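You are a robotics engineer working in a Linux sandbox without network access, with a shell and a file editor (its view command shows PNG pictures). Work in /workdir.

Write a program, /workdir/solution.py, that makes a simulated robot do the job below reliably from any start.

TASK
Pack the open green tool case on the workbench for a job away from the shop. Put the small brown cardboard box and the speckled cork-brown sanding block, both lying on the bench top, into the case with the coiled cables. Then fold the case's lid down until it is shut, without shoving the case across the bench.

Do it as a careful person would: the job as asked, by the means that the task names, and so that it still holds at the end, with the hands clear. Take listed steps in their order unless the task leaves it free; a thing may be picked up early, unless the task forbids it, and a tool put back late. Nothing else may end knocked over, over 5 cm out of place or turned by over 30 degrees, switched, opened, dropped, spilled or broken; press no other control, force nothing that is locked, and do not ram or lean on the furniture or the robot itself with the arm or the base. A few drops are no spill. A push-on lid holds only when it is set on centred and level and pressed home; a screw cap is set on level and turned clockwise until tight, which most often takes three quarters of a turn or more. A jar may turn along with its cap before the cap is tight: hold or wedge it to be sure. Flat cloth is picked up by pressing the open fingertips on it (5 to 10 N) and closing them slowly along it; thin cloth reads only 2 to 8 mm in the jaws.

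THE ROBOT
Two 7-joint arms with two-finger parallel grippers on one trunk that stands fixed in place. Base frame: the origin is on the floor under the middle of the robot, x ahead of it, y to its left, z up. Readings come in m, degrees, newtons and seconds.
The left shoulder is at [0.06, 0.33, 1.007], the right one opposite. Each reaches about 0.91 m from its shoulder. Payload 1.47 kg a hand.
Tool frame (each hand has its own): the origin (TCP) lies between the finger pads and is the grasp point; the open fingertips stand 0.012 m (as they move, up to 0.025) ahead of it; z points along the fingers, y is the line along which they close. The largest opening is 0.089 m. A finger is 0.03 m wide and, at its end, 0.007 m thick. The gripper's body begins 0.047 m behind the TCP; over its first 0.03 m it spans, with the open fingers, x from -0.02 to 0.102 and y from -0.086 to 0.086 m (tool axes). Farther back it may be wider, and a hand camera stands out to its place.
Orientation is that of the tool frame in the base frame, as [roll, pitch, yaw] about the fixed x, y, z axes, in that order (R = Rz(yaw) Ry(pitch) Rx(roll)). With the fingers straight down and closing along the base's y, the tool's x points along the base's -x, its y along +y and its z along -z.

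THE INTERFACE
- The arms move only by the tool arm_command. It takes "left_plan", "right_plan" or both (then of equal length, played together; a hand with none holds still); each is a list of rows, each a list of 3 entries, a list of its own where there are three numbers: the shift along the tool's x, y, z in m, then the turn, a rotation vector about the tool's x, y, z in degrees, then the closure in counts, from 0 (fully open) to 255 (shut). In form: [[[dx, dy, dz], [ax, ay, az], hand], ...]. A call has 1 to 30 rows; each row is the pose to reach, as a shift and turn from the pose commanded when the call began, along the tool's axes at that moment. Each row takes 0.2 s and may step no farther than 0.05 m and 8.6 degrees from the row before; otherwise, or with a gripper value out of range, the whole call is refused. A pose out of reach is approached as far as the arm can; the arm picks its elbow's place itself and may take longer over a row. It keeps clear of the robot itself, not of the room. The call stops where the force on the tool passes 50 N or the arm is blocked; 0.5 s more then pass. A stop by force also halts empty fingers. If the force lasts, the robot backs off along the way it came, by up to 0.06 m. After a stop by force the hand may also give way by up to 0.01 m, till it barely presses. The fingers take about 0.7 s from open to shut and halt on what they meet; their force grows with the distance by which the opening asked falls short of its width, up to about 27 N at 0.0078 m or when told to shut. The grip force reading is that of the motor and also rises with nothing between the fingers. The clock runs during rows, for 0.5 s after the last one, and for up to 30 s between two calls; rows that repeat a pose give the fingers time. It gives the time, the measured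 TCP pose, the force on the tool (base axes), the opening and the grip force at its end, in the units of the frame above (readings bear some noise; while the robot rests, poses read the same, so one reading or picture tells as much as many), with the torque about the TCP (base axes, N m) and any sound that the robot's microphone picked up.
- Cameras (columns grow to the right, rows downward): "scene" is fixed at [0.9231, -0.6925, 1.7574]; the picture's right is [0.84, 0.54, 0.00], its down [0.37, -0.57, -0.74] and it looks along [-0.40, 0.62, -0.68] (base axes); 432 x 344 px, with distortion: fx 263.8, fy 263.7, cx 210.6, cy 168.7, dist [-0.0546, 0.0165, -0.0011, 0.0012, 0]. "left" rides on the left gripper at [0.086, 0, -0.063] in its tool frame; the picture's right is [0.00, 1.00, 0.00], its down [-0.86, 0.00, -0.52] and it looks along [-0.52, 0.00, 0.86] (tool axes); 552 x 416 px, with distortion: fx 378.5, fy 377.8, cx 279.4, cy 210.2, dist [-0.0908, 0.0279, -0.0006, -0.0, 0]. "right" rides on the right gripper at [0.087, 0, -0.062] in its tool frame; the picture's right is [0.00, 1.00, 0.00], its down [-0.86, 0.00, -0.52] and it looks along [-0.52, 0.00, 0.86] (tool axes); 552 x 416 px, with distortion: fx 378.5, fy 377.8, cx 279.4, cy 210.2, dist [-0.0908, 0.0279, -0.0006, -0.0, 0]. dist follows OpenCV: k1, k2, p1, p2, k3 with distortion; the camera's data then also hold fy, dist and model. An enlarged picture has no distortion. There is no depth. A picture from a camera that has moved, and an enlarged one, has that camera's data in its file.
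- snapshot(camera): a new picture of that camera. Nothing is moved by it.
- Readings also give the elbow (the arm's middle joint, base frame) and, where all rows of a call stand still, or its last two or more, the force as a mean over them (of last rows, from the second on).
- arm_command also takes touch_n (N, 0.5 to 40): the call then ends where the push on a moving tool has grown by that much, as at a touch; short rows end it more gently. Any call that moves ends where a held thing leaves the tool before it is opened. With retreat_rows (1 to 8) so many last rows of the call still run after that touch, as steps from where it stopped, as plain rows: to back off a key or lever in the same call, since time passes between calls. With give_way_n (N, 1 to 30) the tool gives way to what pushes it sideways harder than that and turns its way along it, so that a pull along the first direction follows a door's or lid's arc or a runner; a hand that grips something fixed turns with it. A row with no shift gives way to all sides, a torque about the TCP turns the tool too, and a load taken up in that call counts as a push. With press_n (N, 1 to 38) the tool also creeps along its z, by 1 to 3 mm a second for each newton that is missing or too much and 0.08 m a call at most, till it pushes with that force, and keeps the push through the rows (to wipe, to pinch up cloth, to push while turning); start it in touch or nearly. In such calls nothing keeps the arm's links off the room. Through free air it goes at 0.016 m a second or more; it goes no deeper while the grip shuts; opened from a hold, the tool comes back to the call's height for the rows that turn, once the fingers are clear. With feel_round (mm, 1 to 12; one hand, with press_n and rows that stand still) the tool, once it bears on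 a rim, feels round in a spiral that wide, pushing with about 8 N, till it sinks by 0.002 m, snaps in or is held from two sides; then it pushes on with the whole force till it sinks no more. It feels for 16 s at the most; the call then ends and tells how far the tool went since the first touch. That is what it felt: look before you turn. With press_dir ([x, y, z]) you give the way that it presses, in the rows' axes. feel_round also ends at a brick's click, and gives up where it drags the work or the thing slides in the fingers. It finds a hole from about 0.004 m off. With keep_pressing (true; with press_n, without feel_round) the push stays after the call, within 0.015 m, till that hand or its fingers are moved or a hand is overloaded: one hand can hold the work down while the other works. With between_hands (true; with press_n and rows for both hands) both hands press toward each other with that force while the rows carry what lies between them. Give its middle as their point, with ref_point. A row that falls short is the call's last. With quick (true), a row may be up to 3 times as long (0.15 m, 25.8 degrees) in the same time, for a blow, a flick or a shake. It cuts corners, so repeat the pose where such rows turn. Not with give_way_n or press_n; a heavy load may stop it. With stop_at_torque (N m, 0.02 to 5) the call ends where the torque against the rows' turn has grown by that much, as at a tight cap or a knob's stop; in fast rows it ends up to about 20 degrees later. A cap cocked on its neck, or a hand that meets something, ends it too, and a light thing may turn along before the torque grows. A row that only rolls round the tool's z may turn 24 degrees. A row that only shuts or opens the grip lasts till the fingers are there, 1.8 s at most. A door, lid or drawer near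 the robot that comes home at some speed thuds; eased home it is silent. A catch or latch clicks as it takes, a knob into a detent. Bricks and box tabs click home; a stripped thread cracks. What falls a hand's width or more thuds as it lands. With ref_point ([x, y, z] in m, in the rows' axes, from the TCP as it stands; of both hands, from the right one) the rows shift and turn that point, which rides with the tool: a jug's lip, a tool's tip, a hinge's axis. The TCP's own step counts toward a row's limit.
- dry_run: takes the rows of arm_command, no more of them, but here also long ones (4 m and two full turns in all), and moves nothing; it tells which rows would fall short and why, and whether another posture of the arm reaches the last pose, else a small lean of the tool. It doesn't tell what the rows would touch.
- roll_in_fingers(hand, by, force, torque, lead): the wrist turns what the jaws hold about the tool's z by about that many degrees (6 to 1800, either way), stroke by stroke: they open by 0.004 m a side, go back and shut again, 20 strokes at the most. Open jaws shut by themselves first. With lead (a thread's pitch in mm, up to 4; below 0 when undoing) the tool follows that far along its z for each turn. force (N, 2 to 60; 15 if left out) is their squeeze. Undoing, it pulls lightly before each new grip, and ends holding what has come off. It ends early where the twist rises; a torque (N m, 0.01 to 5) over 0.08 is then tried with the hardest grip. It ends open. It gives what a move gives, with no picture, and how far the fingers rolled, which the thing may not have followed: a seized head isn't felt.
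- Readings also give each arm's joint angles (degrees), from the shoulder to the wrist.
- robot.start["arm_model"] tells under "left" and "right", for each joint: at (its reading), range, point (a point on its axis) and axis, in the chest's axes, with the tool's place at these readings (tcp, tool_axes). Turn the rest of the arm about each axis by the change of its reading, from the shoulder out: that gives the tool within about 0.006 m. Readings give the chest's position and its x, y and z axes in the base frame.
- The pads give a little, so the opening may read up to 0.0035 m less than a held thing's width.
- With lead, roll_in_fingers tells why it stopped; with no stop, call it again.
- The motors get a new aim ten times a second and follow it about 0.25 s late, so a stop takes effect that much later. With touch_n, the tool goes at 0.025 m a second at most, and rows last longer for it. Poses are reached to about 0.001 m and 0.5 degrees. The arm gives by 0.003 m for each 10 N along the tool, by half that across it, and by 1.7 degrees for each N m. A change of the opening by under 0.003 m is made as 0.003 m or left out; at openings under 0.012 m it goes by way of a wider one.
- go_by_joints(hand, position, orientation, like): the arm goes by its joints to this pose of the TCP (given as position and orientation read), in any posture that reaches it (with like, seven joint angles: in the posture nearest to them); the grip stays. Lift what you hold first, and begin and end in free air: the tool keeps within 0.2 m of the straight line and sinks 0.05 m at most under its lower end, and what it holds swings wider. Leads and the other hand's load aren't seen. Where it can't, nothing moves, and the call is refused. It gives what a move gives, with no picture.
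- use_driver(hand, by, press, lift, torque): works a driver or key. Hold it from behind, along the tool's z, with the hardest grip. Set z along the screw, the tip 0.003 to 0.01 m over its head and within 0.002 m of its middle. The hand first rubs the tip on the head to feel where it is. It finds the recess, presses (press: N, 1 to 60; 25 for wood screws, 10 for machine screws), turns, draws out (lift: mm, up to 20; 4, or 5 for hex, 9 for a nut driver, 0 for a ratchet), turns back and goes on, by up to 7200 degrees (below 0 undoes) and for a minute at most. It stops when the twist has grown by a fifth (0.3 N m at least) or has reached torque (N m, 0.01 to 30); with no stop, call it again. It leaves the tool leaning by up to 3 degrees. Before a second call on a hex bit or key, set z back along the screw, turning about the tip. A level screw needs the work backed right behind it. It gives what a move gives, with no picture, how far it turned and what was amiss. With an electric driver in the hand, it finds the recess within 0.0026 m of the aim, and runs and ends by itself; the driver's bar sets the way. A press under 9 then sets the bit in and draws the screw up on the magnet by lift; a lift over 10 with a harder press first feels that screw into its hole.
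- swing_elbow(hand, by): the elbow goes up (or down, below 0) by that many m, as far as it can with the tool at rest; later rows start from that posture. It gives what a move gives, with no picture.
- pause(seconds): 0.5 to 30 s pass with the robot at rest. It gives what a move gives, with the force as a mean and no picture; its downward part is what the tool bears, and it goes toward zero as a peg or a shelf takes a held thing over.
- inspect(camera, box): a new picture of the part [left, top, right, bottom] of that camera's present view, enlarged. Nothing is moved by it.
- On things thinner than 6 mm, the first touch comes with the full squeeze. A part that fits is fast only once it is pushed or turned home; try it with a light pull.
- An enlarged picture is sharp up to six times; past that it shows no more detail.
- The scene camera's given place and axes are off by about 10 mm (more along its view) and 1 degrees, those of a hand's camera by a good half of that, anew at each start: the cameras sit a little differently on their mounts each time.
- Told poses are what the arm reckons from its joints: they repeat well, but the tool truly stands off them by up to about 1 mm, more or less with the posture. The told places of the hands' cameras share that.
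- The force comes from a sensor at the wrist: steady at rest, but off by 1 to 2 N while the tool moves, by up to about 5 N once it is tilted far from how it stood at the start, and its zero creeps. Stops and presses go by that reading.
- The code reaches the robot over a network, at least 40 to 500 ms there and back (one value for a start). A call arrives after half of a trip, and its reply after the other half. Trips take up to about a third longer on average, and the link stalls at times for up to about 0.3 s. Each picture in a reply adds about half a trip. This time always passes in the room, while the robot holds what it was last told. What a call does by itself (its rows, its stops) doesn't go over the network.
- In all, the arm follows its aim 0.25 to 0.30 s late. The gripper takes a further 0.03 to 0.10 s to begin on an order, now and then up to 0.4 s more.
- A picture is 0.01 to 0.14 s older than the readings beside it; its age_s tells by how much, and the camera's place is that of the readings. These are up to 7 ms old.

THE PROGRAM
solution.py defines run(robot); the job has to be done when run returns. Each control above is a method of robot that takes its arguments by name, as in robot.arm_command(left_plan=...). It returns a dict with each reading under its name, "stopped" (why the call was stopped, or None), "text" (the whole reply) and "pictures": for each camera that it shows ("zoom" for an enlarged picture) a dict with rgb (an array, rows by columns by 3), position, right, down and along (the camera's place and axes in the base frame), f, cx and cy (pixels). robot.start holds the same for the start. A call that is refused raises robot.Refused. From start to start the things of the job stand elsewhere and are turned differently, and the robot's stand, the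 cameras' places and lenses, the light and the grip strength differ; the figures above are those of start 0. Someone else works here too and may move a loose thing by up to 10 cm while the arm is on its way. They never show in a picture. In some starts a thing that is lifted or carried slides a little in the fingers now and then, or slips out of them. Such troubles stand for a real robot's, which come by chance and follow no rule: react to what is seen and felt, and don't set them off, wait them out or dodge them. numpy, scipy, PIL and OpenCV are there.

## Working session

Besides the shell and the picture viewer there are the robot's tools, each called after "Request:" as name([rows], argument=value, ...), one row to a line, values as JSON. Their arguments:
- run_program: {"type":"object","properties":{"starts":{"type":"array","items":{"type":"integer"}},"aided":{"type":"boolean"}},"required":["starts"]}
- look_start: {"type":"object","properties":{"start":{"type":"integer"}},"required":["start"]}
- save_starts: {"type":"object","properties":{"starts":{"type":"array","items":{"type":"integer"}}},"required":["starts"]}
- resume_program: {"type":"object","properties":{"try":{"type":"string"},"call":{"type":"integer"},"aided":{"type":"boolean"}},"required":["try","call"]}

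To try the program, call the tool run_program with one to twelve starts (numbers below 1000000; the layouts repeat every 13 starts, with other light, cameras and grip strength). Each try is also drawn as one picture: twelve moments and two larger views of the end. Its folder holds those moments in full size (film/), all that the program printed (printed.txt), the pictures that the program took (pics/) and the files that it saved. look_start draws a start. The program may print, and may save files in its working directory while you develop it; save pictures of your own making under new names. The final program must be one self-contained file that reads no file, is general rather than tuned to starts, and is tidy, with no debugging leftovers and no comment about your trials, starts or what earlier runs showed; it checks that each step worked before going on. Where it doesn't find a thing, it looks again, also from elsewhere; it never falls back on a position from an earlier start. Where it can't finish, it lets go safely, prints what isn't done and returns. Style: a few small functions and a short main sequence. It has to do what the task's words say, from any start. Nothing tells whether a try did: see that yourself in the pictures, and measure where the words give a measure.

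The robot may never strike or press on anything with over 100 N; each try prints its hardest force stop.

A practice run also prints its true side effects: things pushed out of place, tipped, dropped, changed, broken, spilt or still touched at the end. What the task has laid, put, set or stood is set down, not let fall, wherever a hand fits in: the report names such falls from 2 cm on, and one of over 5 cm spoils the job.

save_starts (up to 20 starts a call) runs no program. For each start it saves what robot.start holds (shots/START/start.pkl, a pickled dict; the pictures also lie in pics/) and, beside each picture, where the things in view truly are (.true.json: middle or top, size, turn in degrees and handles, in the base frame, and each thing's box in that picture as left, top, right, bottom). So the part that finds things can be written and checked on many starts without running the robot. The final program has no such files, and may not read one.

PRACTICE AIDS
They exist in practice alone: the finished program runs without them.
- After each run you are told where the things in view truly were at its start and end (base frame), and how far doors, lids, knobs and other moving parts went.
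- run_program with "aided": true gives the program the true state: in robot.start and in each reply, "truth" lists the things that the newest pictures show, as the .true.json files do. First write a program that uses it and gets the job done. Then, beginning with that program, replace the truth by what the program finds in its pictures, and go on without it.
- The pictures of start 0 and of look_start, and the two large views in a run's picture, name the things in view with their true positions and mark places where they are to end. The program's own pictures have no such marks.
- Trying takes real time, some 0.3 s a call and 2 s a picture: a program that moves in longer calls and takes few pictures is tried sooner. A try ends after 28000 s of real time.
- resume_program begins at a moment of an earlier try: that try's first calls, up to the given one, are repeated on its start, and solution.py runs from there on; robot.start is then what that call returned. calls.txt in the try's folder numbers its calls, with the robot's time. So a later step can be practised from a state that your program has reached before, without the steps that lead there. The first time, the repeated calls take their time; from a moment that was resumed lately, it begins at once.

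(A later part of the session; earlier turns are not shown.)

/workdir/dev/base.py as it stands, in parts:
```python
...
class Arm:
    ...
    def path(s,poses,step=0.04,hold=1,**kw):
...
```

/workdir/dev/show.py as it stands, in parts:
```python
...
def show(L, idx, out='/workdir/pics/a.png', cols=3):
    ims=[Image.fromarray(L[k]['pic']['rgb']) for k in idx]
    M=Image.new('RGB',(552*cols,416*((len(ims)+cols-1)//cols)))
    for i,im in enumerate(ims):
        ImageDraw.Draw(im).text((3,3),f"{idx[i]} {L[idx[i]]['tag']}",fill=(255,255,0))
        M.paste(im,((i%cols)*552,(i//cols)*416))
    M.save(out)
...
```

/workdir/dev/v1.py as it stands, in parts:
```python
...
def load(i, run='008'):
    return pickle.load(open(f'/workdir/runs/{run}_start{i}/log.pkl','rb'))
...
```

View /workdir/pics/a.png

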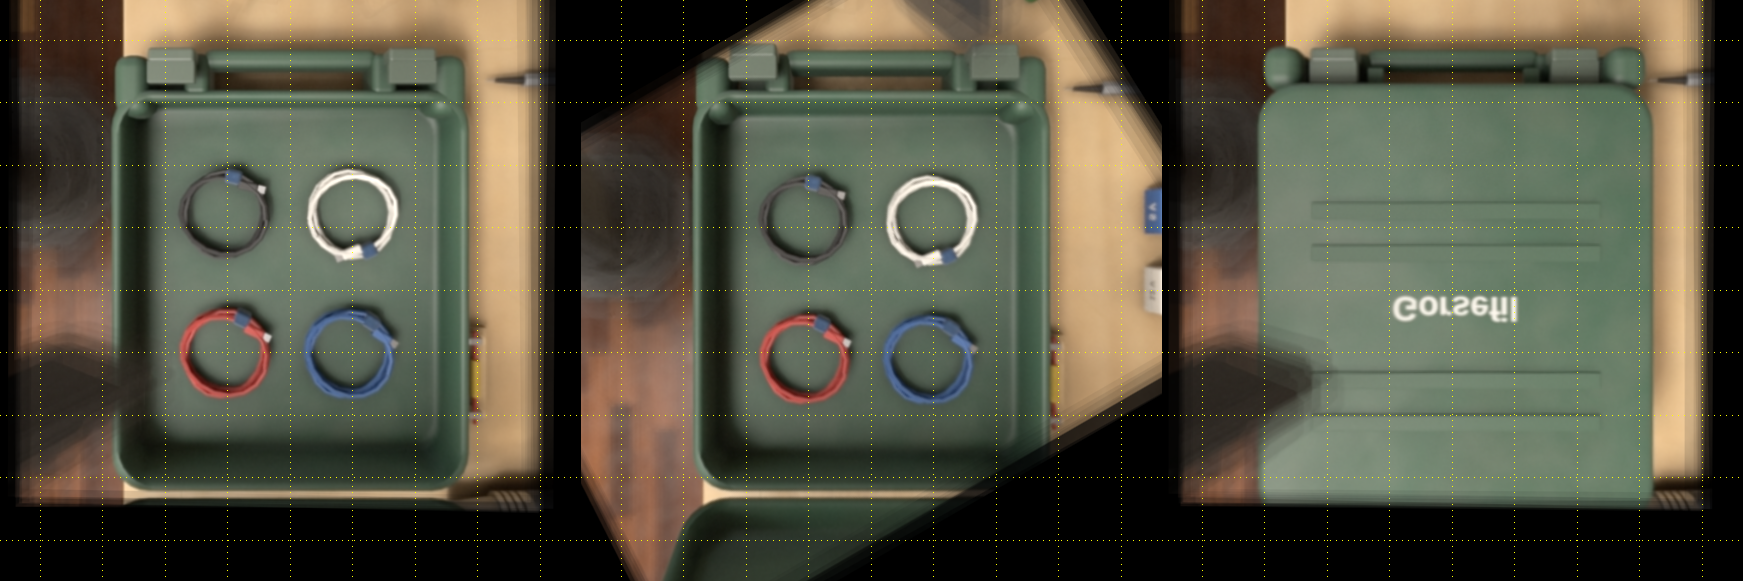

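```bash
cd /workdir/runs/008_start12 && ls . pics | head -70 && head -c 1500 calls.txt && cat pics/$(ls pics | grep json | sed -n 5p) | head -c 900; grep -n "left the tool" printed.txt | cut -c1-700; python - <<'E'
import pickle
S=pickle.load(open('/workdir/shots/0/start.pkl','rb'))
print(S['arm_model']['right']['range'], S['arm_model']['left']['range'])
E
```

```text
.:
calls.txt
film
film.png
log.pkl
pics
printed.txt
solution.py

pics:
000_left.json
000_left.png
000_right.json
000_right.png
000_scene.json
000_scene.png
004_right.json
004_right.png
006_right.json
006_right.png
009_right.json
009_right.png
011_right.json
011_right.png
014_right.json
014_right.png
016_right.json
016_right.png
019_right.json
019_right.png
021_right.json
021_right.png
023_right.json
023_right.png
028_right.json
028_right.png
031_right.json
031_right.png
034_right.json
034_right.png
039_right.json
039_right.png
042_right.json
042_right.png
044_right.json
044_right.png
046_right.json
046_right.png
051_right.json
051_right.png
052_right.json
052_right.png
056_right.json
056_right.png
058_right.json
058_right.png
061_right.json
061_right.png
065_left.json
065_left.png
078_right.json
078_right.png
080_right.json
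080_right.png
1 3.4 s arm_command
2 6.1 s arm_command
3 6.2 s snapshot
4 9.0 s arm_command
5 9.1 s snapshot
6 11.9 s arm_command
7 11.9 s snapshot
8 14.6 s arm_command
9 14.6 s snapshot
10 17.6 s arm_command
11 17.7 s snapshot
12 20.3 s arm_command
13 20.4 s snapshot
14 23.2 s arm_command
15 23.3 s snapshot
16 25.7 s arm_command
17 25.7 s snapshot
18 27.0 s arm_command
19 27.0 s snapshot
20 29.3 s arm_command
21 30.6 s arm_command
22 32.4 s arm_command
23 32.5 s snapshot
24 36.5 s arm_command
25 36.6 s snapshot
26 38.2 s arm_command
27 39.9 s arm_command
28 40.0 s snapshot
29 41.2 s arm_command
30 43.0 s arm_command
31 44.2 s arm_command
32 44.2 s snapshot
33 48.1 s arm_command
34 48.1 s snapshot
35 50.8 s arm_command
36 50.8 s snapshot
37 52.0 s arm_command
38 52.1 s snapshot
39 54.3 s arm_command
40 55.7 s arm_command
41 57.2 s arm_command
42 57.2 s snapshot
43 57.3 s snapshot
44 58.8 s arm_command
45 60.1 s arm_command
46 60.2 s snapshot
47 63.4 s arm_command
48 63.5 s snapshot
49 66.1 s arm_command
50 66.2 s snapshot
51 69.6 s arm_command
52 74.4 s arm_command
53 74.4 s snapshot
54 75.7 s arm_command
55 77.5 s arm_command
56 78.9 s arm_command
57 85.5 s arm_command
58 87.1 s arm_command
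59 89.7 s arm_command
60 90.9 s arm_command
61 94.9 s arm_command
62 98.8 s arm_command
63 98.9 s snapshot
64 102.3 s arm_command
65 102.4 s snapshot
{"position": [0.5539, -0.0786, 1.2588], "right": [0.902, 0.086, 0.4231], "down": [0.0773, -0.9963, 0.038], "along": [0.4248, -0.0015, -0.9053], "f": 378.5, "cx": 279.4, "cy": 210.2, "fy": 377.8, "dist": [-0.0908, 0.0279, -0.0006, -0.0, 0], "model": "radial", "age_s": 0.047}29:57.2 right [ 0.577 -0.388  0.991] err 0.0197 str 0.447 stopped in row 5 (right hand): the held thing left the tool; the commanded pose is now the [-15, 2, 14, 117, -22, 51, 71] [0.5, -0.2, 0.2] 0.0469 0.1 
52:stopped in row 5 (right hand): the held thing left the tool; the commanded pose is now the measured one
[[-175.0, 175.0], [-116.0, 118.0], [-175.0, 175.0], [-3.0, 181.0], [-175.0, 175.0], [-95.0, 178.0], [-175.0, 175.0]] [[-175.0, 175.0], [-116.0, 118.0], [-175.0, 175.0], [-3.0, 181.0], [-175.0, 175.0], [-95.0, 178.0], [-175.0, 175.0]]
```

```bash
cd /workdir/runs && grep -h -A1 -E "err 0\.0(0[6-9]|[1-9])|err 0\.[1-9]" 00[2-8]*/printed.txt | grep -v "^{" | cut -c1-170 | grep -A1 " None \[" | head -20; grep -h -o "str 0\.6[0-9]*" 008*/printed.txt | sort | uniq -c | tail -5; grep -h "MOVED" 008*/printed.txt | cut -c1-200
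```

```text
102.0 left [ 0.512 -0.095  0.959] err 0.0000 str 0.578 None [52, 30, -13, 76, 7, 72, -51] [-0.3, 0.3, 0.0] 0.0449 0.0 
--
--
90.9 left [ 0.513 -0.094  0.96 ] err 0.0004 str 0.577 None [55, 31, -17, 76, 8, 73, -52] [0.0, -0.2, -0.2] 0.0449 0.0 
--
--
108.8 left [ 0.563 -0.094  0.96 ] err 0.0008 str 0.613 None [61, 45, -39, 59, 27, 82, -61] [0.5, 0.3, -0.2] 0.0449 0.2 
--
      1 str 0.612
      3 str 0.613
      1 str 0.615
      1 str 0.620
      1 str 0.623
MOVED low [ 0.592 -0.301  0.882] {'name': 'cardboard box', 'centre': [0.618, -0.36, 0.883], 'size': [0.07, 0.06, 0.045], 'yaw': 81.0, 'tilt': 0, 'foot_top_z': [0.86, 0.905]}
MOVED [ 0.618 -0.36   0.883] {'name': 'cardboard box', 'centre': [0.629, -0.384, 0.882], 'size': [0.07, 0.06, 0.045], 'yaw': 80.0, 'tilt': 0, 'foot_top_z': [0.86, 0.905]}
MOVED low [ 0.601 -0.196  0.882] {'name': 'cardboard box', 'centre': [0.543, -0.19, 0.882], 'size': [0.07, 0.06, 0.045], 'yaw': -171.0, 'tilt': 0, 'foot_top_z': [0.86, 0.905]}
MOVED low [ 0.685 -0.436  0.882] {'name': 'cardboard box', 'centre': [0.748, -0.433, 0.882], 'size': [0.07, 0.06, 0.045], 'yaw': -30.0, 'tilt': 0, 'foot_top_z': [0.86, 0.905]}
MOVED low [ 0.747 -0.433  0.875] {'name': 'sanding block', 'centre': [0.711, -0.371, 0.875], 'size': [0.11, 0.062, 0.03], 'yaw': -146.0, 'tilt': 0, 'foot_top_z': [0.86, 0.89]}
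MOVED [ 0.711 -0.371  0.875] {'name': 'sanding block', 'centre': [0.704, -0.358, 0.875], 'size': [0.11, 0.062, 0.03], 'yaw': -146.0, 'tilt': 0, 'foot_top_z': [0.86, 0.89]}
```

```bash
cd /workdir && cp solution.py dev/aided.py && cat > solution.py <<'E'
"""Pack the cardboard box and the sanding block into the tool case, then fold its lid shut.

Lengths are in metres, angles in degrees. The right hand looks and packs, the left works the lid.
The case's own frame lies in the middle of its rim, with y pointing from the handle to the hinge.
"""
import itertools
from typing import NamedTuple

import cv2
import numpy as np
from scipy.optimize import least_squares
from scipy.spatial.transform import Rotation

BENCH, COILS, RIM = 0.86, 0.883, 0.911      # heights of the bench top, the cables' top, the case's rim
TRAY = (0.285, 0.32)                        # the case's outside at the rim
ROOM = (0.26, 0.295)                        # and its inside
HINGE = (0, 0.16, 0.003)
LID_OPEN = 105
KNOB, KNOB_WIDTH = (-0.1275, -0.339), 0.03  # the lid's corner knob, from the hinge with the lid shut
SHOULDER, REACH = np.array([0.06, -0.33, 1.007]), 0.625
MAX_OPENING = 0.089
LEAN = 20                                   # of the fingers at a grasp, so that the camera sees the item
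UP = np.array([0.0, 0.0, 1.0])

# Where to look from, in the case's frame: x, y, heading, forward tilt, sideways tilt.
OVER_CASE = [(-0.06, -0.05, 10, 0, 0), (-0.06, -0.08, 55, 3, 0), (-0.08, -0.10, -15, 3, 8)]
OVER_BENCH = [(-0.07, -0.38, 0, 0, 0), (-0.09, -0.26, 40, 0, 0), (-0.04, -0.52, -20, 8, 0)]
TOUR = [(-0.12, -0.21, 160, 25, 0), (-0.06, -0.21, 95, 25, 0), (-0.03, -0.34, 25, 25, 0),
        (-0.04, -0.49, -30, 10, 0), OVER_BENCH[0], OVER_CASE[1], OVER_CASE[0]]


class Item(NamedTuple):
    name: str
    size: tuple
    speckled: bool
    spot: tuple      # x, y and heading in the case, where the cables bear it level


class Place(NamedTuple):
    at: np.ndarray   # middle of the top face
    heading: float
    size: tuple = ()
    score: float = 0.0

    def point(self, *offset):
        return self.at + turn("z", self.heading) @ offset

    def local(self, points):
        return (points - self.at) @ turn("z", self.heading)

    def corners(self):
        return np.array([self.point(x * self.size[0], y * self.size[1], 0)
                         for x in (-0.5, 0.5) for y in (-0.5, 0.5)])


class Unfinished(Exception):
    pass


ITEMS = [Item("cardboard box", (0.07, 0.06, 0.045), False, (-0.055, 0.06, 45)),
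         Item("sanding block", (0.11, 0.062, 0.03), True, (0.0, -0.06, 0))]


def turn(axes, degrees):
    return Rotation.from_euler(axes, degrees, degrees=True).as_matrix()


def facing(heading, lean=0):
    """Fingers down with the camera's side toward the heading, their tips leaning that way."""
    return turn("z", heading) @ np.diag([1.0, -1.0, -1.0]) @ turn("y", lean)


def wrap(degrees):
    return (degrees + 180) % 360 - 180


# ---------------------------------------------------------------- seeing

class View:
    """An undistorted picture, with its camera's pose corrected by a mounting error."""

    def __init__(self, picture, error=np.zeros(6)):
        self.lens = np.array([[picture["f"], 0, picture["cx"]], [0, picture["fy"], picture["cy"]], [0, 0, 1]])
        self.rgb = cv2.undistort(np.ascontiguousarray(picture["rgb"]), self.lens, np.array(picture["dist"], float))
        self.log = np.log(self.rgb.astype(np.float32) + 8)
        self.told = np.array(picture["position"]), np.column_stack([picture[k] for k in ("right", "down", "along")])
        self.mount(error)

    def mount(self, error):
        position, axes = self.told
        self.position, self.axes = position + axes @ error[:3], axes @ Rotation.from_rotvec(error[3:]).as_matrix()

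    def rays(self, pixels):
        rays = np.c_[pixels, np.ones(len(pixels))] @ np.linalg.inv(self.lens).T @ self.axes.T
        return rays / np.linalg.norm(rays, axis=1, keepdims=True)

    def pixels(self, length, z):
        return length * self.lens[0, 0] / abs(self.position[2] - z)

    def colours(self, z, cell):
        """Brightness, redness and yellowness, smoothed for a grid of that cell at height z."""
        r, g, b = cv2.split(cv2.GaussianBlur(self.log, (0, 0), max(self.pixels(0.45 * cell, z), 0.6)))
        return np.dstack([g, r - g, g - b])

    def speckle(self, z):
        """Where the picture has fine contrast in all directions, as cork has."""
        green = cv2.GaussianBlur(self.log[..., 1], (0, 0), max(self.pixels(0.0008, z), 0.6))
        contrast = cv2.cornerMinEigenVal(green, int(self.pixels(0.008, z)) + 1, 3)
        return contrast * self.pixels(0.001, z) ** 2 > 0.025 ** 2

    def plan(self, image, at, heading, n, cell):
        """The image as a map of the level plane through a point, n cells to each side of it."""
        x, y = turn("z", heading)[:, :2].T * cell
        warp = self.lens @ self.axes.T @ np.c_[x, y, at - n * (x + y) - self.position]
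        return cv2.warpPerspective(image.astype(np.float32), warp, (2 * n + 1, 2 * n + 1),
                                   flags=cv2.WARP_INVERSE_MAP | cv2.INTER_LINEAR)


def mounting_error(views):
    """The shift and turn of a hand's camera that make the sight lines of matched features meet."""
    sift = cv2.SIFT_create(contrastThreshold=0.015, enable_precise_upscale=True)
    features = [sift.detectAndCompute(cv2.cvtColor(view.rgb, cv2.COLOR_RGB2GRAY), None) for view in views]
    pairs = []
    for (a, (keys_a, codes_a)), (b, (keys_b, codes_b)) in itertools.combinations(zip(views, features), 2):
        good = [m for m, n in cv2.BFMatcher().knnMatch(codes_a, codes_b, k=2) if m.distance < 0.7 * n.distance]
        if len(good) > 5:
            pairs.append((a, b, [keys_a[m.queryIdx].pt for m in good], [keys_b[m.trainIdx].pt for m in good]))

    def misses(error):
        for view in views:
            view.mount(error)
        found = [error / np.repeat([0.02, 0.04], 3)]
        for a, b, pixels_a, pixels_b in pairs:
            base, rays_b = b.position - a.position, b.rays(pixels_b)
            normal_a, normal_b = np.cross(base, a.rays(pixels_a)), np.cross(base, rays_b)
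            found.append(a.lens[0, 0] * np.sum(normal_a * rays_b, 1) / np.sqrt(np.sum(normal_a**2 + normal_b**2, 1)))
        return np.concatenate(found)

    error = np.zeros(6)
    for scale in (5, 1.5, 0.5):
        error = least_squares(misses, error, loss="cauchy", f_scale=scale, x_scale=0.01).x
    return error


def outline(length, width):
    """A rectangle's half sides, each as x, y, the axis that crosses it, and its length."""
    signs = list(itertools.product((-1, 1), repeat=2))
    return ([(s * length / 2, t * width / 4, 0, width / 2) for s, t in signs]
            + [(t * length / 4, s * width / 2, 1, length / 2) for s, t in signs])


def edge_map(colours, seen, across, cells):
    """Log score, at each cell of a map, of a sharp straight edge that many cells long."""
    long = int(0.45 * cells) * 2 + 1
    window = (long, 1) if across else (1, long)
    step = cv2.blur(cv2.Sobel(colours, -1, 1 - across, across, ksize=1), window)
    step = np.sqrt(step**2 @ np.float32([1, 9, 4]))
    step = np.maximum(step - np.minimum(np.roll(step, 3, 1 - across), np.roll(step, -3, 1 - across)), 0)
    return np.log(np.where(cv2.blur(seen, window) > 0.7, (step + 0.005) / (step + 0.06), 0.25))


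def scan(view, edges, material, guess, span, turns, cell):
    """The place near a guess where the edges show best and the face between them is of the material."""
    colours = view.colours(guess.at[2], cell)
    inner = np.pad(np.ones(np.subtract(material.shape, 10)), 5)
    m = int(span / cell)
    n = m + int(0.7 * max(guess.size[:2]) / cell) + 5
    face = tuple(int(0.42 * side / cell) * 2 + 1 for side in guess.size[:2])
    best = guess._replace(score=-1)
    for heading in guess.heading + turns:
        plan, seen, filled = (view.plan(im, guess.at, heading, n, cell) for im in (colours, inner, material * inner))
        seen = cv2.erode(seen, np.ones((3, 3)))
        maps = {kind: edge_map(plan, seen, kind[0], kind[1] / cell) for kind in {edge[2:] for edge in edges}}
        score = np.exp(np.mean([cv2.getRectSubPix(maps[across, length], (2 * m + 1,) * 2, (n + x / cell, n + y / cell))
                                for x, y, across, length in edges], axis=0))
        score *= (cv2.blur(filled, face) / np.maximum(cv2.blur(seen, face), 0.4))[n - m:n + m + 1, n - m:n + m + 1]
        row, column = np.unravel_index(score.argmax(), score.shape)
        if score[row, column] > best.score:
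            at = guess.at + turn("z", heading) @ [column - m, row - m, 0] * cell
            best = Place(at, wrap(heading), guess.size, score[row, column])
    return best


def fit_case(view, near, span):
    edges = outline(*TRAY)[:4] + [(x, TRAY[1] / 2, 1, 0.1) for x in (-0.05, 0.05)] + [(0, -TRAY[1] / 2, 1, 0.1)]
    handle = [(0, -0.191, 1, 0.1)]
    green = view.colours(RIM, 0.006)[..., 1] < 0
    rough = scan(view, edges + handle, green, Place(np.r_[near[:2], RIM], 0, TRAY), span, np.arange(-45, 46, 3), 0.006)
    return scan(view, edges, green, rough, 0.012, np.arange(-3, 3.1, 0.25), 0.0015)


def fit_item(view, item, wood, near, span, base, size):
    """The item's best place if it rests at that height, with the last of its sizes upright."""
    guess = Place(np.r_[near[:2], base + size[2]], 0, size)
    _, red, yellow = cv2.split(view.colours(guess.at[2], 0.003) - wood)
    brown = np.clip((red - 0.005) / 0.02, 0, 1) * (red < 0.15) * (yellow > -0.05) * (yellow < 0.2)
    material = brown * (view.speckle(guess.at[2]) == item.speckled)
    rough = scan(view, outline(*size[:2]), material, guess, span, np.arange(0, 180, 5), 0.003)
    return scan(view, outline(*size[:2]), material, rough, 0.008, np.arange(-5, 6), 0.001)


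def within(case, points):
    return np.all(abs(case.local(points)[..., :2]) < np.divide(ROOM, 2))


def find_item(view, item, wood, case):
    """The item on the bench or in the case, on whichever face it lies; None if it doesn't show."""
    a, b, c = item.size
    below = view.position + view.axes[:, 2] * (BENCH - view.position[2]) / view.axes[2, 2]
    span = 0.7 * (view.position[2] - BENCH)
    for size in (a, b, c), (a, c, b), (b, c, a):
        on_bench = fit_item(view, item, wood, below, span, BENCH, size)
        place = fit_item(view, item, wood, case.at, 0.13, COILS, size)
        if not within(case, place.at) or (on_bench.score > place.score and not within(case, on_bench.at)):
            place = on_bench
        if place.score > 0.5:
            return place
    return None
E
cat > dev/t8.py <<'E'
import sys; sys.path.insert(0,'/workdir')
from solution import *
import pickle,time
np.set_printoptions(precision=1,suppress=True,linewidth=200)
cal=pickle.load(open('/workdir/dev/cal.pkl','rb'))
import json,glob
for i in range(13):
    S=pickle.load(open(f'/workdir/shots/{i}/start.pkl','rb'))
    T=json.load(open(glob.glob(f'/workdir/shots/{i}/pics/*scene*.true.json')[0])); T=T if isinstance(T,list) else T.get('things',T)
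    c=np.array([t for t in T if 'top' in t][0]['top']); line=''
    for k,p in S['pictures'].items():
        t=time.time(); f=fit_case(View(p),np.array([0.65,0,0]),0.4); line+=' | %s %.2f %s %.1f'%(k,f.score,(f.at-c)[:2]*1000,f.heading)
    if i:
        L=pickle.load(open(f'/workdir/runs/008_start{i}/log.pkl','rb'))
        for e in L:
            if e['tag'] in('case','packed'):
                f=fit_case(View(e['pic'],cal[i]),c+0.03,0.15); line+=' | %.2f %s %.1f'%(f.score,(f.at-c)[:2]*1000,f.heading)
    print(i,line,'%.1f'%(time.time()-t))
E
python dev/t8.py
```

```text
0  | scene 0.60 [-9.6 11. ] 0.2 | right 0.47 [-19.8  -2.3] 5.2 | left 0.70 [-45.5  -4. ] 0.2 0.2
1  | scene 0.52 [ 15.  -12.6] -0.5 | right 0.70 [5.5 4.3] -3.0 | left 0.73 [  6.  -11.1] -0.5 | 0.83 [ 0. -0.] 0.0 | 0.78 [ -0.  -31.5] 0.5 | 0.73 [ 0. -0.] 0.0 | 0.69 [  0. -33.] -0.2 1.1
2  | scene 0.66 [-8.2 21.5] 0.5 | right 0.44 [  2.  -59.2] 10.5 | left 0.52 [ 7.6 -4.2] -6.0 | 0.82 [ 0.  -1.5] 0.0 | 0.76 [ -0.1 -33. ] 0.5 | 0.67 [ 0.  -1.5] 0.0 | 0.65 [  0.  -34.5] -0.2 1.0
3  | scene 0.70 [15.7 47.1] -0.5 | right 0.78 [-51.5   8. ] -0.2 | left 0.79 [-51.5   8. ] -0.2 | 0.85 [ 0.  -1.5] 0.0 | 0.77 [  0.5 -31.8] 0.0 | 0.70 [0. 0.] 0.0 | 0.66 [ -0. -33.] 0.2 0.9
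4  | scene 0.27 [-92.7  33. ] 20.8 | right 0.69 [ 10.1 -35.1] -1.8 | left 0.67 [-10.9  -2.1] 0.0 | 0.71 [  0.  -40.5] -1.0 | 0.75 [-0.1 -9. ] -1.2 | 0.61 [ 0.8 -7.7] 0.0 | 0.66 [  0. -33.] 0.0 1.0
5  | scene 0.62 [-1.4 -5.5] -0.5 | right 0.58 [ 18.  -16.1] 0.2 | left 0.66 [-19.4   5. ] -0.5 | 0.88 [ 0. -0.] -0.2 | 0.73 [ 0.  -1.5] -0.2 | 0.71 [0. 0.] 0.0 | 0.61 [-0.3  0.1] -0.2 1.0
6  | scene 0.59 [12.8 33.6] -0.5 | right 0.45 [-16.7 -36.2] 6.0 | left 0.75 [-6.4  5.1] 0.0 | 0.83 [ 0.  -1.5] 0.0 | 0.76 [ -0.1 -33. ] 0.5 | 0.67 [ 0.  -1.5] 0.0 | 0.65 [ -0. -33.] 0.2 1.0
7  | scene 0.60 [ -2.6 -44.7] -1.5 | right 0.64 [23.4  2.2] 0.0 | left 0.73 [-53.   -9.5] 0.5 | 0.88 [ 0.4 -0. ] 0.0 | 0.89 [ 0.  -1.5] 0.0 | 0.72 [ 0.  -1.5] -0.2 | 0.73 [ 0.  -1.5] 0.0 1.0
8  | scene 0.69 [ 0.8 -3.2] 0.0 | right 0.70 [8.5 5.6] -0.5 | left 0.75 [11.5 -0.5] -0.2 | 0.86 [ 0.  -1.5] 0.0 | 0.78 [ -1.  -33.3] 0.0 | 0.70 [ 0.  -1.5] -0.2 | 0.67 [  0. -33.] 0.0 1.1
9  | scene 0.71 [0.1 1.4] -1.0 | right 0.69 [ -7.4 -22.8] -1.5 | left 0.66 [-16.1   8. ] 0.0 | 0.83 [ 0.  -1.5] -0.2 | 0.70 [ -0.2 -33. ] 1.0 | 0.67 [ 0.  -1.5] -0.2 | 0.65 [ -0.1 -33. ] 0.5 1.1
10  | scene 0.61 [ -1.7 -19.1] 0.8 | right 0.63 [ 1.8 -4. ] 4.2 | left 0.76 [ 4.5 -2.5] 0.0 | 0.84 [ 0.  -1.5] 0.0 | 0.86 [ 0.  -1.5] -0.2 | 0.69 [ 0.  -1.5] -0.2 | 0.71 [ 0.  -1.5] -0.2 1.1
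11  | scene 0.57 [ -3.4 -33.1] 0.5 | right 0.40 [-26.  -46.5] 0.5 | left 0.69 [2.8 0.8] 0.8 | 0.76 [-1.1 -1.5] 0.0 | 0.73 [ -1.3 -31.5] 0.5 | 0.52 [-1.2 -1.6] 1.0 | 0.63 [ -1.5 -33. ] 0.2 1.0
12  | scene 0.60 [-9.5 -7.2] 1.8 | right 0.62 [11.6 -3.9] -1.0 | left 0.71 [-32.    6.5] 0.2 | 0.58 [  0.4 -19.5] 0.0 | 0.77 [  1.5 -33. ] 0.2 | 0.56 [ 0.7 -7.5] 0.0 | 0.74 [  1.5 -33. ] 0.0 0.9
```

```bash
cd /workdir && python - <<'E'
import re
s=open('solution.py').read()
s=s.replace('''        self.log = np.log(self.rgb.astype(np.float32) + 8)
''','''        r, g, b = cv2.split(np.log(self.rgb.astype(np.float32) + 8))
        self.colours = np.dstack([g, r - g, g - b])    # brightness, redness, yellowness
''')
a=s.index('    def colours(self'); b=s.index('    def plan(self')
s=s[:a]+'''    def smooth(self, image, z, cell):
        return cv2.GaussianBlur(image, (0, 0), max(self.pixels(0.45 * cell, z), 0.6))

    def speckle(self, z):
        """Where the picture has fine contrast in all directions, as cork has."""
        contrast = cv2.cornerMinEigenVal(self.smooth(self.colours[..., 0], z, 0.0018), int(self.pixels(0.008, z)) + 1)
        return contrast * self.pixels(0.001, z) ** 2 > 0.025 ** 2

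'''+s[b:]
s=s.replace("cv2.cornerMinEigenVal(self.smooth(self.colours[..., 0], z, 0.0018), int(self.pixels(0.008, z)) + 1)","cv2.cornerMinEigenVal(self.smooth(self.colours[..., 0], z, 0.0018), int(self.pixels(0.008, z)) + 1)")
s=s.replace("step = np.sqrt(step**2 @ np.float32([1, 9, 4]))","step = np.linalg.norm(np.atleast_3d(step), axis=2)")
s=s.replace("def scan(view, edges, material, guess","def scan(view, image, edges, material, guess")
s=s.replace("    colours = view.colours(guess.at[2], cell)\n","    image = view.smooth(image, guess.at[2], cell)\n").replace("for im in (colours, inner","for im in (image, inner")
a=s.index('def fit_case'); b=s.index('def fit_item')
s=s[:a]+'''def greenness(view):
    return np.clip((0.08 - view.smooth(view.colours[..., 1], RIM, 0.002)) / 0.14, 0, 1)


def fit_case(view, near, span):
    edges = outline(*TRAY)[:4] + [(x, TRAY[1] / 2, 1, 0.1) for x in (-0.05, 0.05)] + [(0, -TRAY[1] / 2, 1, 0.1)]
    handle = [(0, -0.191, 1, 0.1), (0, -0.174, 1, 0.1)]
    green, guess = greenness(view), Place(np.r_[near[:2], RIM], 0, TRAY)
    rough = scan(view, 0.4 * green, edges + handle, green, guess, span, np.arange(-45, 46, 3), 0.005)
    return scan(view, 0.4 * green, edges, green, rough, 0.012, np.arange(-3, 3.1, 0.25), 0.001)


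'''+s[b:]
s=s.replace("view.colours(guess.at[2], 0.003) - wood","view.smooth(view.colours, guess.at[2], 0.003) - wood")
s=s.replace("    rough = scan(view, outline(*size[:2]), material","    image, edges = view.colours * np.float32([1, 3, 2]), outline(*size[:2])\n    rough = scan(view, image, edges, material").replace("scan(view, outline(*size[:2]), material","scan(view, image, edges, material")
open('solution.py','w').write(s)
E
python dev/t8.py
```

```text
0  | scene 0.24 [-12.9   3. ] -0.5 | right 0.28 [-34.9  -8.1] 0.5 | left 0.35 [-18.4  -4.2] 0.0 0.3
1  | scene 0.23 [  8.9 -12. ] 0.5 | right 0.27 [-30.4  -2.5] 6.2 | left 0.36 [  6.3 -11. ] -0.8 | 0.72 [0. 0.] -0.2 | 0.62 [0. 0.] 0.0 | 0.64 [0. 0.] -0.2 | 0.62 [-1.5 -0.4] -0.5 1.3
2  | scene 0.26 [-22.5 116.2] 3.5 | right 0.18 [  6.4 -11.9] -15.0 | left 0.33 [ 3.4 -8.7] 0.0 | 0.67 [ 0. -2.] 0.0 | 0.58 [-0.5 -1.4] 0.0 | 0.55 [ 0. -1.] 0.0 | 0.50 [ 0.5 -1.4] 0.0 1.4
3  | scene 0.26 [ 9. 20.] -0.2 | right 0.33 [1.7 5.1] -0.5 | left 0.36 [-0.   7.1] -0.2 | 0.72 [ 0. -1.] -0.5 | 0.60 [-0. -1.] -0.2 | 0.59 [ 0. -1.] -0.5 | 0.50 [-0. -1.] -0.2 1.4
4  | scene 0.23 [-9.9 46.6] -7.2 | right 0.20 [-25.8  -9.7] 13.5 | left 0.37 [-19.1  -2.9] -1.0 | 0.53 [0. 0.] -0.5 | 0.63 [ 0.5 -0.4] -0.2 | 0.43 [0. 0.] -0.5 | 0.52 [-0.  0.] -0.2 1.3
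5  | scene 0.24 [ 10.9 -16.5] 0.0 | right 0.26 [19. 29.] 0.0 | left 0.38 [-26.1  -2.9] -0.5 | 0.76 [-1. -1.] -0.5 | 0.63 [-1. -1.] -0.2 | 0.61 [-1. -1.] -0.5 | 0.53 [-1. -0.] 0.0 1.3
6  | scene 0.24 [15. 25.] 0.2 | right 0.30 [-32.8  -0.3] 0.0 | left 0.37 [-27.   5.] 0.2 | 0.68 [-0. -1.] -0.2 | 0.53 [-0. -1.] -0.2 | 0.56 [ 0. -1.] -0.2 | 0.43 [-1. -1.] -0.2 1.3
7  | scene 0.27 [ -7.1 -48. ] -1.0 | right 0.23 [26.1 12. ] -0.2 | left 0.34 [-26.5  -9.3] 0.0 | 0.74 [ 0. -1.] -0.2 | 0.77 [-0.5 -1.4] -0.2 | 0.61 [-0. -1.] -0.2 | 0.64 [-0.5 -1.4] 0.0 1.2
8  | scene 0.28 [ 5.1 -3. ] -0.2 | right 0.26 [-26.1   5.4] 0.0 | left 0.26 [10.  6.] 0.0 | 0.74 [-1. -1.] -0.2 | 0.63 [0. 0.] 0.0 | 0.61 [ 0. -1.] -0.2 | 0.52 [0. 0.] 0.0 1.3
9  | scene 0.27 [-3.8  3. ] -1.8 | right 0.25 [-5.3  4.7] -10.0 | left 0.37 [-25.   2.] 0.0 | 0.66 [-0. -1.] -0.2 | 0.51 [-0. -1.] -0.2 | 0.54 [-1. -1.] -0.5 | 0.42 [-0. -1.] -0.2 1.3
10  | scene 0.26 [  6.9 -28. ] 0.5 | right 0.38 [-9.4 -9.5] 0.0 | left 0.37 [-15.6  -2.5] 0.0 | 0.70 [-0. -2.] -0.5 | 0.71 [-1.1 -1. ] -0.5 | 0.59 [-0. -2.] -0.5 | 0.58 [-1.1 -2. ] -0.8 1.4
11  | scene 0.23 [  5. -26.] 0.0 | right 0.30 [-31.2  -8. ] -0.2 | left 0.35 [-19.6   1.1] 0.0 | 0.63 [-1. -1.] -0.2 | 0.52 [-1.  0.] -0.2 | 0.43 [-1.1 -1. ] -0.5 | 0.43 [-1.  0.] -0.2 1.4
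12  | scene 0.27 [-5.  1.] 1.0 | right 0.31 [-17.8  -6. ] -0.5 | left 0.41 [-27.3  -2.1] -1.5 | 0.51 [ 1. -0.] -0.2 | 0.62 [ 1. -0.] -0.2 | 0.48 [-0.1 -2. ] -0.5 | 0.58 [ 0.5 -0.4] -0.2 1.3
```

```bash
cd /workdir && python - <<'E'
s=open('solution.py').read()
a=s.index('# Where to look from'); b=s.index('class Item')
s=s[:a]+'''# Where to look from, in the case's frame: x, y, z, heading, and the camera's tilt away from the robot.
OVER_CASE = [(-0.06, -0.06, 0.28, 10, 0), (-0.06, -0.08, 0.26, 55, 3), (-0.09, -0.11, 0.28, -10, 6)]
OVER_BENCH = [(-0.07, -0.38, 0.31, 0, 0), (-0.10, -0.27, 0.28, 40, 0), (-0.04, -0.52, 0.28, -20, 8)]
TOUR = [(-0.13, -0.21, 0.24, 160, 25), (-0.06, -0.21, 0.26, 95, 25), (-0.03, -0.34, 0.29, 25, 25),
        (-0.04, -0.49, 0.29, -30, 10), OVER_BENCH[0], OVER_CASE[1]]


'''+s[b:]
s=s.replace("UP = np.array([0.0, 0.0, 1.0])\n","UP = np.array([0.0, 0.0, 1.0])\nSURE = 0.45                                 # the least score of an item that counts as seen\n")
s=s.replace("place.score > 0.5:","place.score > SURE:")
s+='''

# ---------------------------------------------------------------- moving

class Arm:
    """One hand, with its latest readings."""

    def __init__(self, robot, hand):
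        self.robot, self.hand, self.reply = robot, hand, robot.start
        self.opening, self.camera_error = MAX_OPENING, np.zeros(6)

    @property
    def pose(self):
        return np.array(self.reply[self.hand + "_position"]), turn("xyz", self.reply[self.hand + "_orientation"])

    def move(self, *poses, step=0.035, **options):
        """Go through the poses in straight lines; tells whether the last one was reached."""
        path = [self.pose]
        for p, R in poses:
            p0, R0 = path[-1]
            spin = Rotation.from_matrix(R0.T @ R).as_rotvec()
            n = int(max(np.linalg.norm(p - p0) / step, np.degrees(np.linalg.norm(spin)) / 7)) + 1
            path += [(p0 + (p - p0) * k / n, R0 @ Rotation.from_rotvec(spin * k / n).as_matrix())
                     for k in range(1, n + 1)]
        path = path[1:] + path[-1:]
        closure = round(255 * (1 - self.opening / MAX_OPENING))
        for first in range(0, len(path), 30):
            (p0, R0), part = self.pose, path[first:first + 30]
            rows = [[((p - p0) @ R0).tolist(), Rotation.from_matrix(R0.T @ R).as_rotvec(degrees=True).tolist(), closure]
                    for p, R in part]
            self.reply = self.robot.arm_command(**{self.hand + "_plan": rows}, **options)
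            if self.reply["stopped"] or np.linalg.norm(self.pose[0] - part[-1][0]) > 0.006:
                return False
        return True

    def grip(self, opening):
        self.opening = min(opening, MAX_OPENING)
        self.move(self.pose)

    def holds(self, width):
        return abs(self.reply[self.hand + "_width"] - width) < 0.006

    def back_off(self, distance):
        p, R = self.pose
        self.move((p - distance * R[:, 2], R), step=0.02)

    def park(self):
        self.opening = MAX_OPENING
        p, R = ([0.33, 0.45, 1.28], facing(-90)) if self.hand == "left" else ([0.45, -0.42, 1.2], facing(0, 25))
        self.move((np.array(p), R))

    def look(self):
        return View(self.robot.snapshot(camera=self.hand)["pictures"][self.hand], self.camera_error)

    def look_from(self, case, lookout):
        *offset, heading, tilt = lookout
        self.opening = MAX_OPENING
        self.move((case.point(*offset), turn("yz", [-tilt, case.heading]) @ facing(heading, 31)))
        return self.look()


def stretch(p, R):
    """How far the right arm has to reach, from the shoulder to the wrist, for a pose."""
    wrist = p - 0.246 * R[:, 2] - SHOULDER
    along = wrist @ R[:, 2]
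    return np.hypot(along, np.linalg.norm(wrist - along * R[:, 2]) - 0.076)


# ---------------------------------------------------------------- the job

def survey(arm):
    """Look the bench over and set the hand's camera right; gives the case's place and the bench's colour."""
    first = {camera: View(picture) for camera, picture in arm.robot.start["pictures"].items()}
    case = max((fit_case(view, (0.65, 0.0), 0.4) for view in first.values()), key=lambda place: place.score)
    views = [arm.look_from(case, lookout) for lookout in TOUR]
    arm.camera_error = mounting_error(views + [first[arm.hand]])
    view = views[TOUR.index(OVER_BENCH[0])]
    wood = view.plan(view.colours, case.point(0, -0.4, BENCH - RIM), case.heading, 60, 0.002)
    return find_case(arm, case), np.median(wood, axis=(0, 1))


def find_case(arm, case):
    """The open case's exact place, as seen from right above it."""
    for lookout in OVER_CASE * 2:
        seen = fit_case(arm.look_from(case, lookout), case.at, 0.2)
        if seen.score > 0.4 and np.linalg.norm(seen.at - case.at) < 0.05:
            return seen
        if seen.score > 0.25:
            case = seen
    raise Unfinished("I can't make out the open case")


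def locate(arm, item, wood, case):
    """Look for the item, first from the nearest lookouts."""
    lookouts = OVER_CASE[:1] + OVER_BENCH[:1]
    lookouts.sort(key=lambda lookout: np.linalg.norm(case.point(*lookout[:3]) - arm.pose[0]))
    for lookout in lookouts + OVER_BENCH[1:] + OVER_CASE[1:]:
        place = find_item(arm.look_from(case, lookout), item, wood, case)
        if place:
            return place
    raise Unfinished(f"I can't find the {item.name}")


def hand_at(grasp, up=0.0, back=0.0):
    """The hand's pose at a grasp, or so far above and behind it."""
    depth = min(0.007, grasp.size[2] - 0.03)
    return grasp.point(-back, 0, up - depth), facing(grasp.heading, LEAN)


def choose_grasp(arm, place):
    """The item's place, turned to the heading from which the hand takes it best."""
    length, width, height = place.size
    bearing = np.degrees(np.arctan2(*(place.at - SHOULDER)[1::-1]))
    present = np.degrees(np.arctan2(*arm.pose[1][1::-1, 0]))

    def cost(grasp):
        return (abs(wrap(grasp.heading - bearing)) + 0.3 * abs(grasp.heading - present) + 8000 * grasp.size[1]
                + 5000 * max(stretch(*hand_at(grasp, 0.1)) - REACH, 0))

    grasps = [Place(place.at, wrap(place.heading + 90 * k), (width, length, height) if k % 2 else place.size)
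              for k in range(4)]
    return min((grasp for grasp in grasps if grasp.size[1] < MAX_OPENING - 0.015), key=cost)


def take(arm, item, wood, place):
    """Come down on the item, looking again on the way, and grip it; gives the grasp, or None."""
    def look_again():
        return fit_item(arm.look(), item, wood, place.at, 0.12, place.at[2] - place.size[2], place.size)

    arm.move(hand_at(choose_grasp(arm, place), 0.11, 0.015))
    place = look_again()
    if place.score < SURE:
        return None
    grasp = choose_grasp(arm, place)
    arm.opening = min(grasp.size[1] + 0.02, MAX_OPENING)
    if not (arm.move(hand_at(grasp, 0.11, 0.015)) and arm.move(hand_at(grasp, 0.05, 0.026), touch_n=5)):
        return None
    seen = look_again()
    if seen.score < SURE or np.linalg.norm(seen.at - place.at) > 0.007:
        return None
    grasp = choose_grasp(arm, seen)
    arm.move(hand_at(grasp), touch_n=5)
    if np.linalg.norm(arm.pose[0] - hand_at(grasp)[0]) > 0.007:
        return None
    arm.grip(grasp.size[1] - 0.015)
    return grasp if arm.holds(grasp.size[1]) else None


def carry(arm, grasp, target):
    """Carry the held item over the case's wall and lower it till it is borne; back, if it can't get there."""
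    def above(place):
        return hand_at(place, BENCH + 0.10 + place.size[2] - place.at[2])

    if not (arm.move(above(grasp), step=0.02) and arm.move(above(target), step=0.025)):
        target = grasp
        if arm.holds(grasp.size[1]):
            arm.move(above(target), step=0.025)
    if arm.holds(grasp.size[1]) and arm.move(hand_at(target, 0.04), step=0.02):
        arm.move(hand_at(target, -0.02), step=0.004, touch_n=3)


def pack(arm, item, wood, case):
    """Keep at the item until it is seen lying at its spot in the case."""
    x, y, heading = item.spot
    for tries_left in range(7, -1, -1):
        place = locate(arm, item, wood, case)
        spot = case.point(x, y, COILS + place.size[2] - RIM)
        if within(case, place.corners()) and (np.linalg.norm(place.at - spot) < 0.03 or not tries_left):
            return
        if tries_left:
            grasp = take(arm, item, wood, place)
            if grasp:
                carry(arm, grasp, Place(spot, case.heading + heading, grasp.size))
            arm.grip(arm.reply[arm.hand + "_width"] + 0.018)
            arm.back_off(0.08)
    raise Unfinished(f"I can't get the {item.name} into the case")


def at_knob(case, angle, over=0.044):
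    """The pose for pinching the knob from the lid's outer side, with the lid open by that angle."""
    lid = turn("xz", [-angle, case.heading])
    return case.point(*HINGE) + lid @ [*KNOB, over], lid @ facing(-90)


def fold_lid(arm, case):
    """Pinch the lid's knob, lead it round the hinge and ease it home; tells whether it came all the way."""
    clear = at_knob(case, LID_OPEN, 0.11)
    arm.opening = 0.06
    arm.move((np.r_[0.36, case.at[1] + 0.39, 1.25], clear[1]), clear, at_knob(case, LID_OPEN, 0.07))
    arm.move(at_knob(case, LID_OPEN), touch_n=4)
    arm.grip(KNOB_WIDTH - 0.01)
    if arm.holds(KNOB_WIDTH) and arm.move(*[at_knob(case, angle) for angle in np.arange(LID_OPEN - 3, 3, -3)]):
        arm.move(at_knob(case, -0.8), step=0.003, touch_n=4)
    home = arm.holds(KNOB_WIDTH) and arm.pose[0][2] < at_knob(case, 0.8)[0][2]
    arm.grip(KNOB_WIDTH + 0.015)
    arm.back_off(0.06)
    return home


def lid_covers(arm, case):
    view = arm.look_from(case, OVER_CASE[0])
    return view.plan(greenness(view), case.point(0, 0, 0.04), case.heading, 50, 0.002).mean() > 0.9


def shut_lid(left, right, case):
    for _ in range(3):
        case = find_case(right, case)
        right.park()
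        home = fold_lid(left, case)
        left.park()
        if lid_covers(right, case):
            if home:
                return
            break
    raise Unfinished("I can't get the lid all the way down")


def run(robot):
    left, right = Arm(robot, "left"), Arm(robot, "right")
    to_do = [f"pack the {item.name}" for item in ITEMS] + ["shut the lid"]
    try:
        left.park()
        case, wood = survey(right)
        for item in ITEMS:
            pack(right, item, wood, case)
            to_do.pop(0)
        pack(right, ITEMS[0], wood, case)
        shut_lid(left, right, case)
        print("Both things are in the case and its lid is shut.")
    except Unfinished as trouble:
        print(f"{trouble}. Not done: {', '.join(to_do)}.")
    right.park()
'''
open('solution.py','w').write(s)
E
mkdir -p dev && cp solution.py dev/main.py && cat > dev/debug_tail.py <<'E'


# ---- debug wrappers
_LOG = []
def _log(*a): _LOG.append(' '.join(str(x) for x in a))
def _fmt(p): return None if p is None else '%s h%.1f %s s%.2f' % (np.round(p.at, 4).tolist(), p.heading, p.size, p.score)
_move = Arm.move
def _m(self, *poses, **o):
    ok = _move(self, *poses, **o); r = self.reply; h = self.hand
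    _log('%.1f' % r['t'], h, np.round(poses[-1][0], 3).tolist(), 'dz %.4f err %.4f' % (self.pose[0][2] - poses[-1][0][2], np.linalg.norm(self.pose[0] - poses[-1][0])), 'str %.3f' % stretch(*poses[-1]) if h == 'right' else '', ok, str(r['stopped'])[:70], [int(a) for a in r[h + '_joint angles']], 'elb', np.round(r[h + '_elbow'], 2).tolist(), r[h + '_contact_force'], r[h + '_width'], r[h + '_grip_force'], r.get('heard', ''))
    return ok
Arm.move = _m
def _wrapf(name, fmt):
    f = globals()[name]
    def g(*a, **k):
        r = f(*a, **k); _log('   ', name, [x.name for x in a if isinstance(x, Item)], fmt(r)); return r
    globals()[name] = g
for _n in ('fit_case', 'fit_item', 'locate', 'take'): _wrapf(_n, _fmt)
_wrapf('mounting_error', lambda e: e.round(5).tolist())
for _n in ('fold_lid', 'lid_covers'): _wrapf(_n, str)
_wrapf('survey', lambda r: (_fmt(r[0]), r[1].tolist()))
_run = run
def run(robot):
    try: _run(robot)
    finally: open('log.txt', 'w').write('\n'.join(_LOG) + '\n')
E
cat dev/main.py dev/debug_tail.py > solution.py && python -c "import solution"
```

```text
(no output)
```

Request:
run_program(starts=[13,14])

```text
start 13: the program ran to its end; ended at 196 s after 95 calls; force stops 0; side effects: none; picture: runs/009_start13/film.png
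truly, at the start (base frame, m): cardboard box middle [0.691, -0.45, 0.882], turned -171.0 degrees; small tool case top [0.64, 0.085, 0.868], turned 0.0 degrees; sanding block middle [0.581, -0.283, 0.875], turned -175.0 degrees; small tool case lid middle [0.64, 0.316, 1.071], turned to 105.0 degrees (shut 0.0, open 105.0)
truly, at the end (base frame, m): cardboard box middle [0.586, 0.145, 0.905], turned -135.0 degrees; small tool case top [0.639, 0.084, 0.868], turned 0.0 degrees; sanding block middle [0.637, 0.023, 0.898], turned -180.0 degrees; small tool case lid middle [0.639, 0.074, 0.942], turned to -0.0 degrees (shut 0.0, open 105.0)
truly, parts that move: small tool case lid turns from 0 (shut) to 105 (open) degrees: 105 at the start, -0 to 105 on the way, -0 at the end; small tool case left latch slides from 0 (shut) to 23 (open) mm: 23 at the start, 23 to 23 on the way, 23 at the end; small tool case right latch slides from 0 (shut) to 23 (open) mm: 23 at the start, 23 to 23 on the way, 23 at the end; battery tester test key slides from 0 (shut) to 3 (open) mm: -0 at the start, -0 to -0 on the way, -0 at the end; battery charger drain key slides from 0 (shut) to 3 (open) mm: -0 at the start, -0 to -0 on the way, -0 at the end; cordless driver trigger slides from 0 (shut) to 8 (open) mm: -0 at the start, -0 to -0 on the way, -0 at the end; bench drawer marked drivers slides from 0 (shut) to 464 (open) mm: 0 at the start, 0 to 0 on the way, 0 at the end; hot air gun trigger slides from 0 (shut) to 9 (open) mm: -0 at the start, -0 to -0 on the way, -0 at the end
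Both things are in the case and its lid is shut.

start 14: the program ran to its end; ended at 137 s after 70 calls; force stops 0; side effects: none; picture: runs/009_start14/film.png
truly, at the start (base frame, m): cardboard box middle [0.509, -0.327, 0.882], turned 97.0 degrees; small tool case top [0.59, 0.035, 0.868], turned 0.0 degrees; sanding block middle [0.622, -0.442, 0.875], turned -121.0 degrees; small tool case lid middle [0.59, 0.266, 1.071], turned to 105.0 degrees (shut 0.0, open 105.0)
truly, at the end (base frame, m): cardboard box middle [0.535, 0.094, 0.905], turned 135.0 degrees; small tool case top [0.589, 0.034, 0.868], turned 0.0 degrees; sanding block middle [0.589, -0.028, 0.898], turned 180.0 degrees; small tool case lid middle [0.589, 0.024, 0.942], turned to -0.0 degrees (shut 0.0, open 105.0); small tool case left latch middle [0.496, -0.146, 0.905], slid to 0.023 (shut 0.0, open 0.023); rechargeable battery middle [0.739, -0.313, 0.884], turned -90.0 degrees; rechargeable battery middle [0.738, -0.283, 0.884], turned -90.0 degrees
truly, parts that move: small tool case lid turns from 0 (shut) to 105 (open) degrees: 105 at the start, -0 to 105 on the way, -0 at the end; small tool case left latch slides from 0 (shut) to 23 (open) mm: 23 at the start, 23 to 23 on the way, 23 at the end; small tool case right latch slides from 0 (shut) to 23 (open) mm: 23 at the start, 23 to 23 on the way, 23 at the end; battery tester test key slides from 0 (shut) to 3 (open) mm: -0 at the start, -0 to -0 on the way, -0 at the end; battery charger drain key slides from 0 (shut) to 3 (open) mm: -0 at the start, -0 to -0 on the way, -0 at the end; hot air gun trigger slides from 0 (shut) to 9 (open) mm: -0 at the start, -0 to -0 on the way, -0 at the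 end; cordless driver trigger slides from 0 (shut) to 8 (open) mm: -0 at the start, -0 to -0 on the way, -0 at the end; bench drawer marked drivers slides from 0 (shut) to 464 (open) mm: 0 at the start, 0 to 0 on the way, 0 at the end
Both things are in the case and its lid is shut.
```

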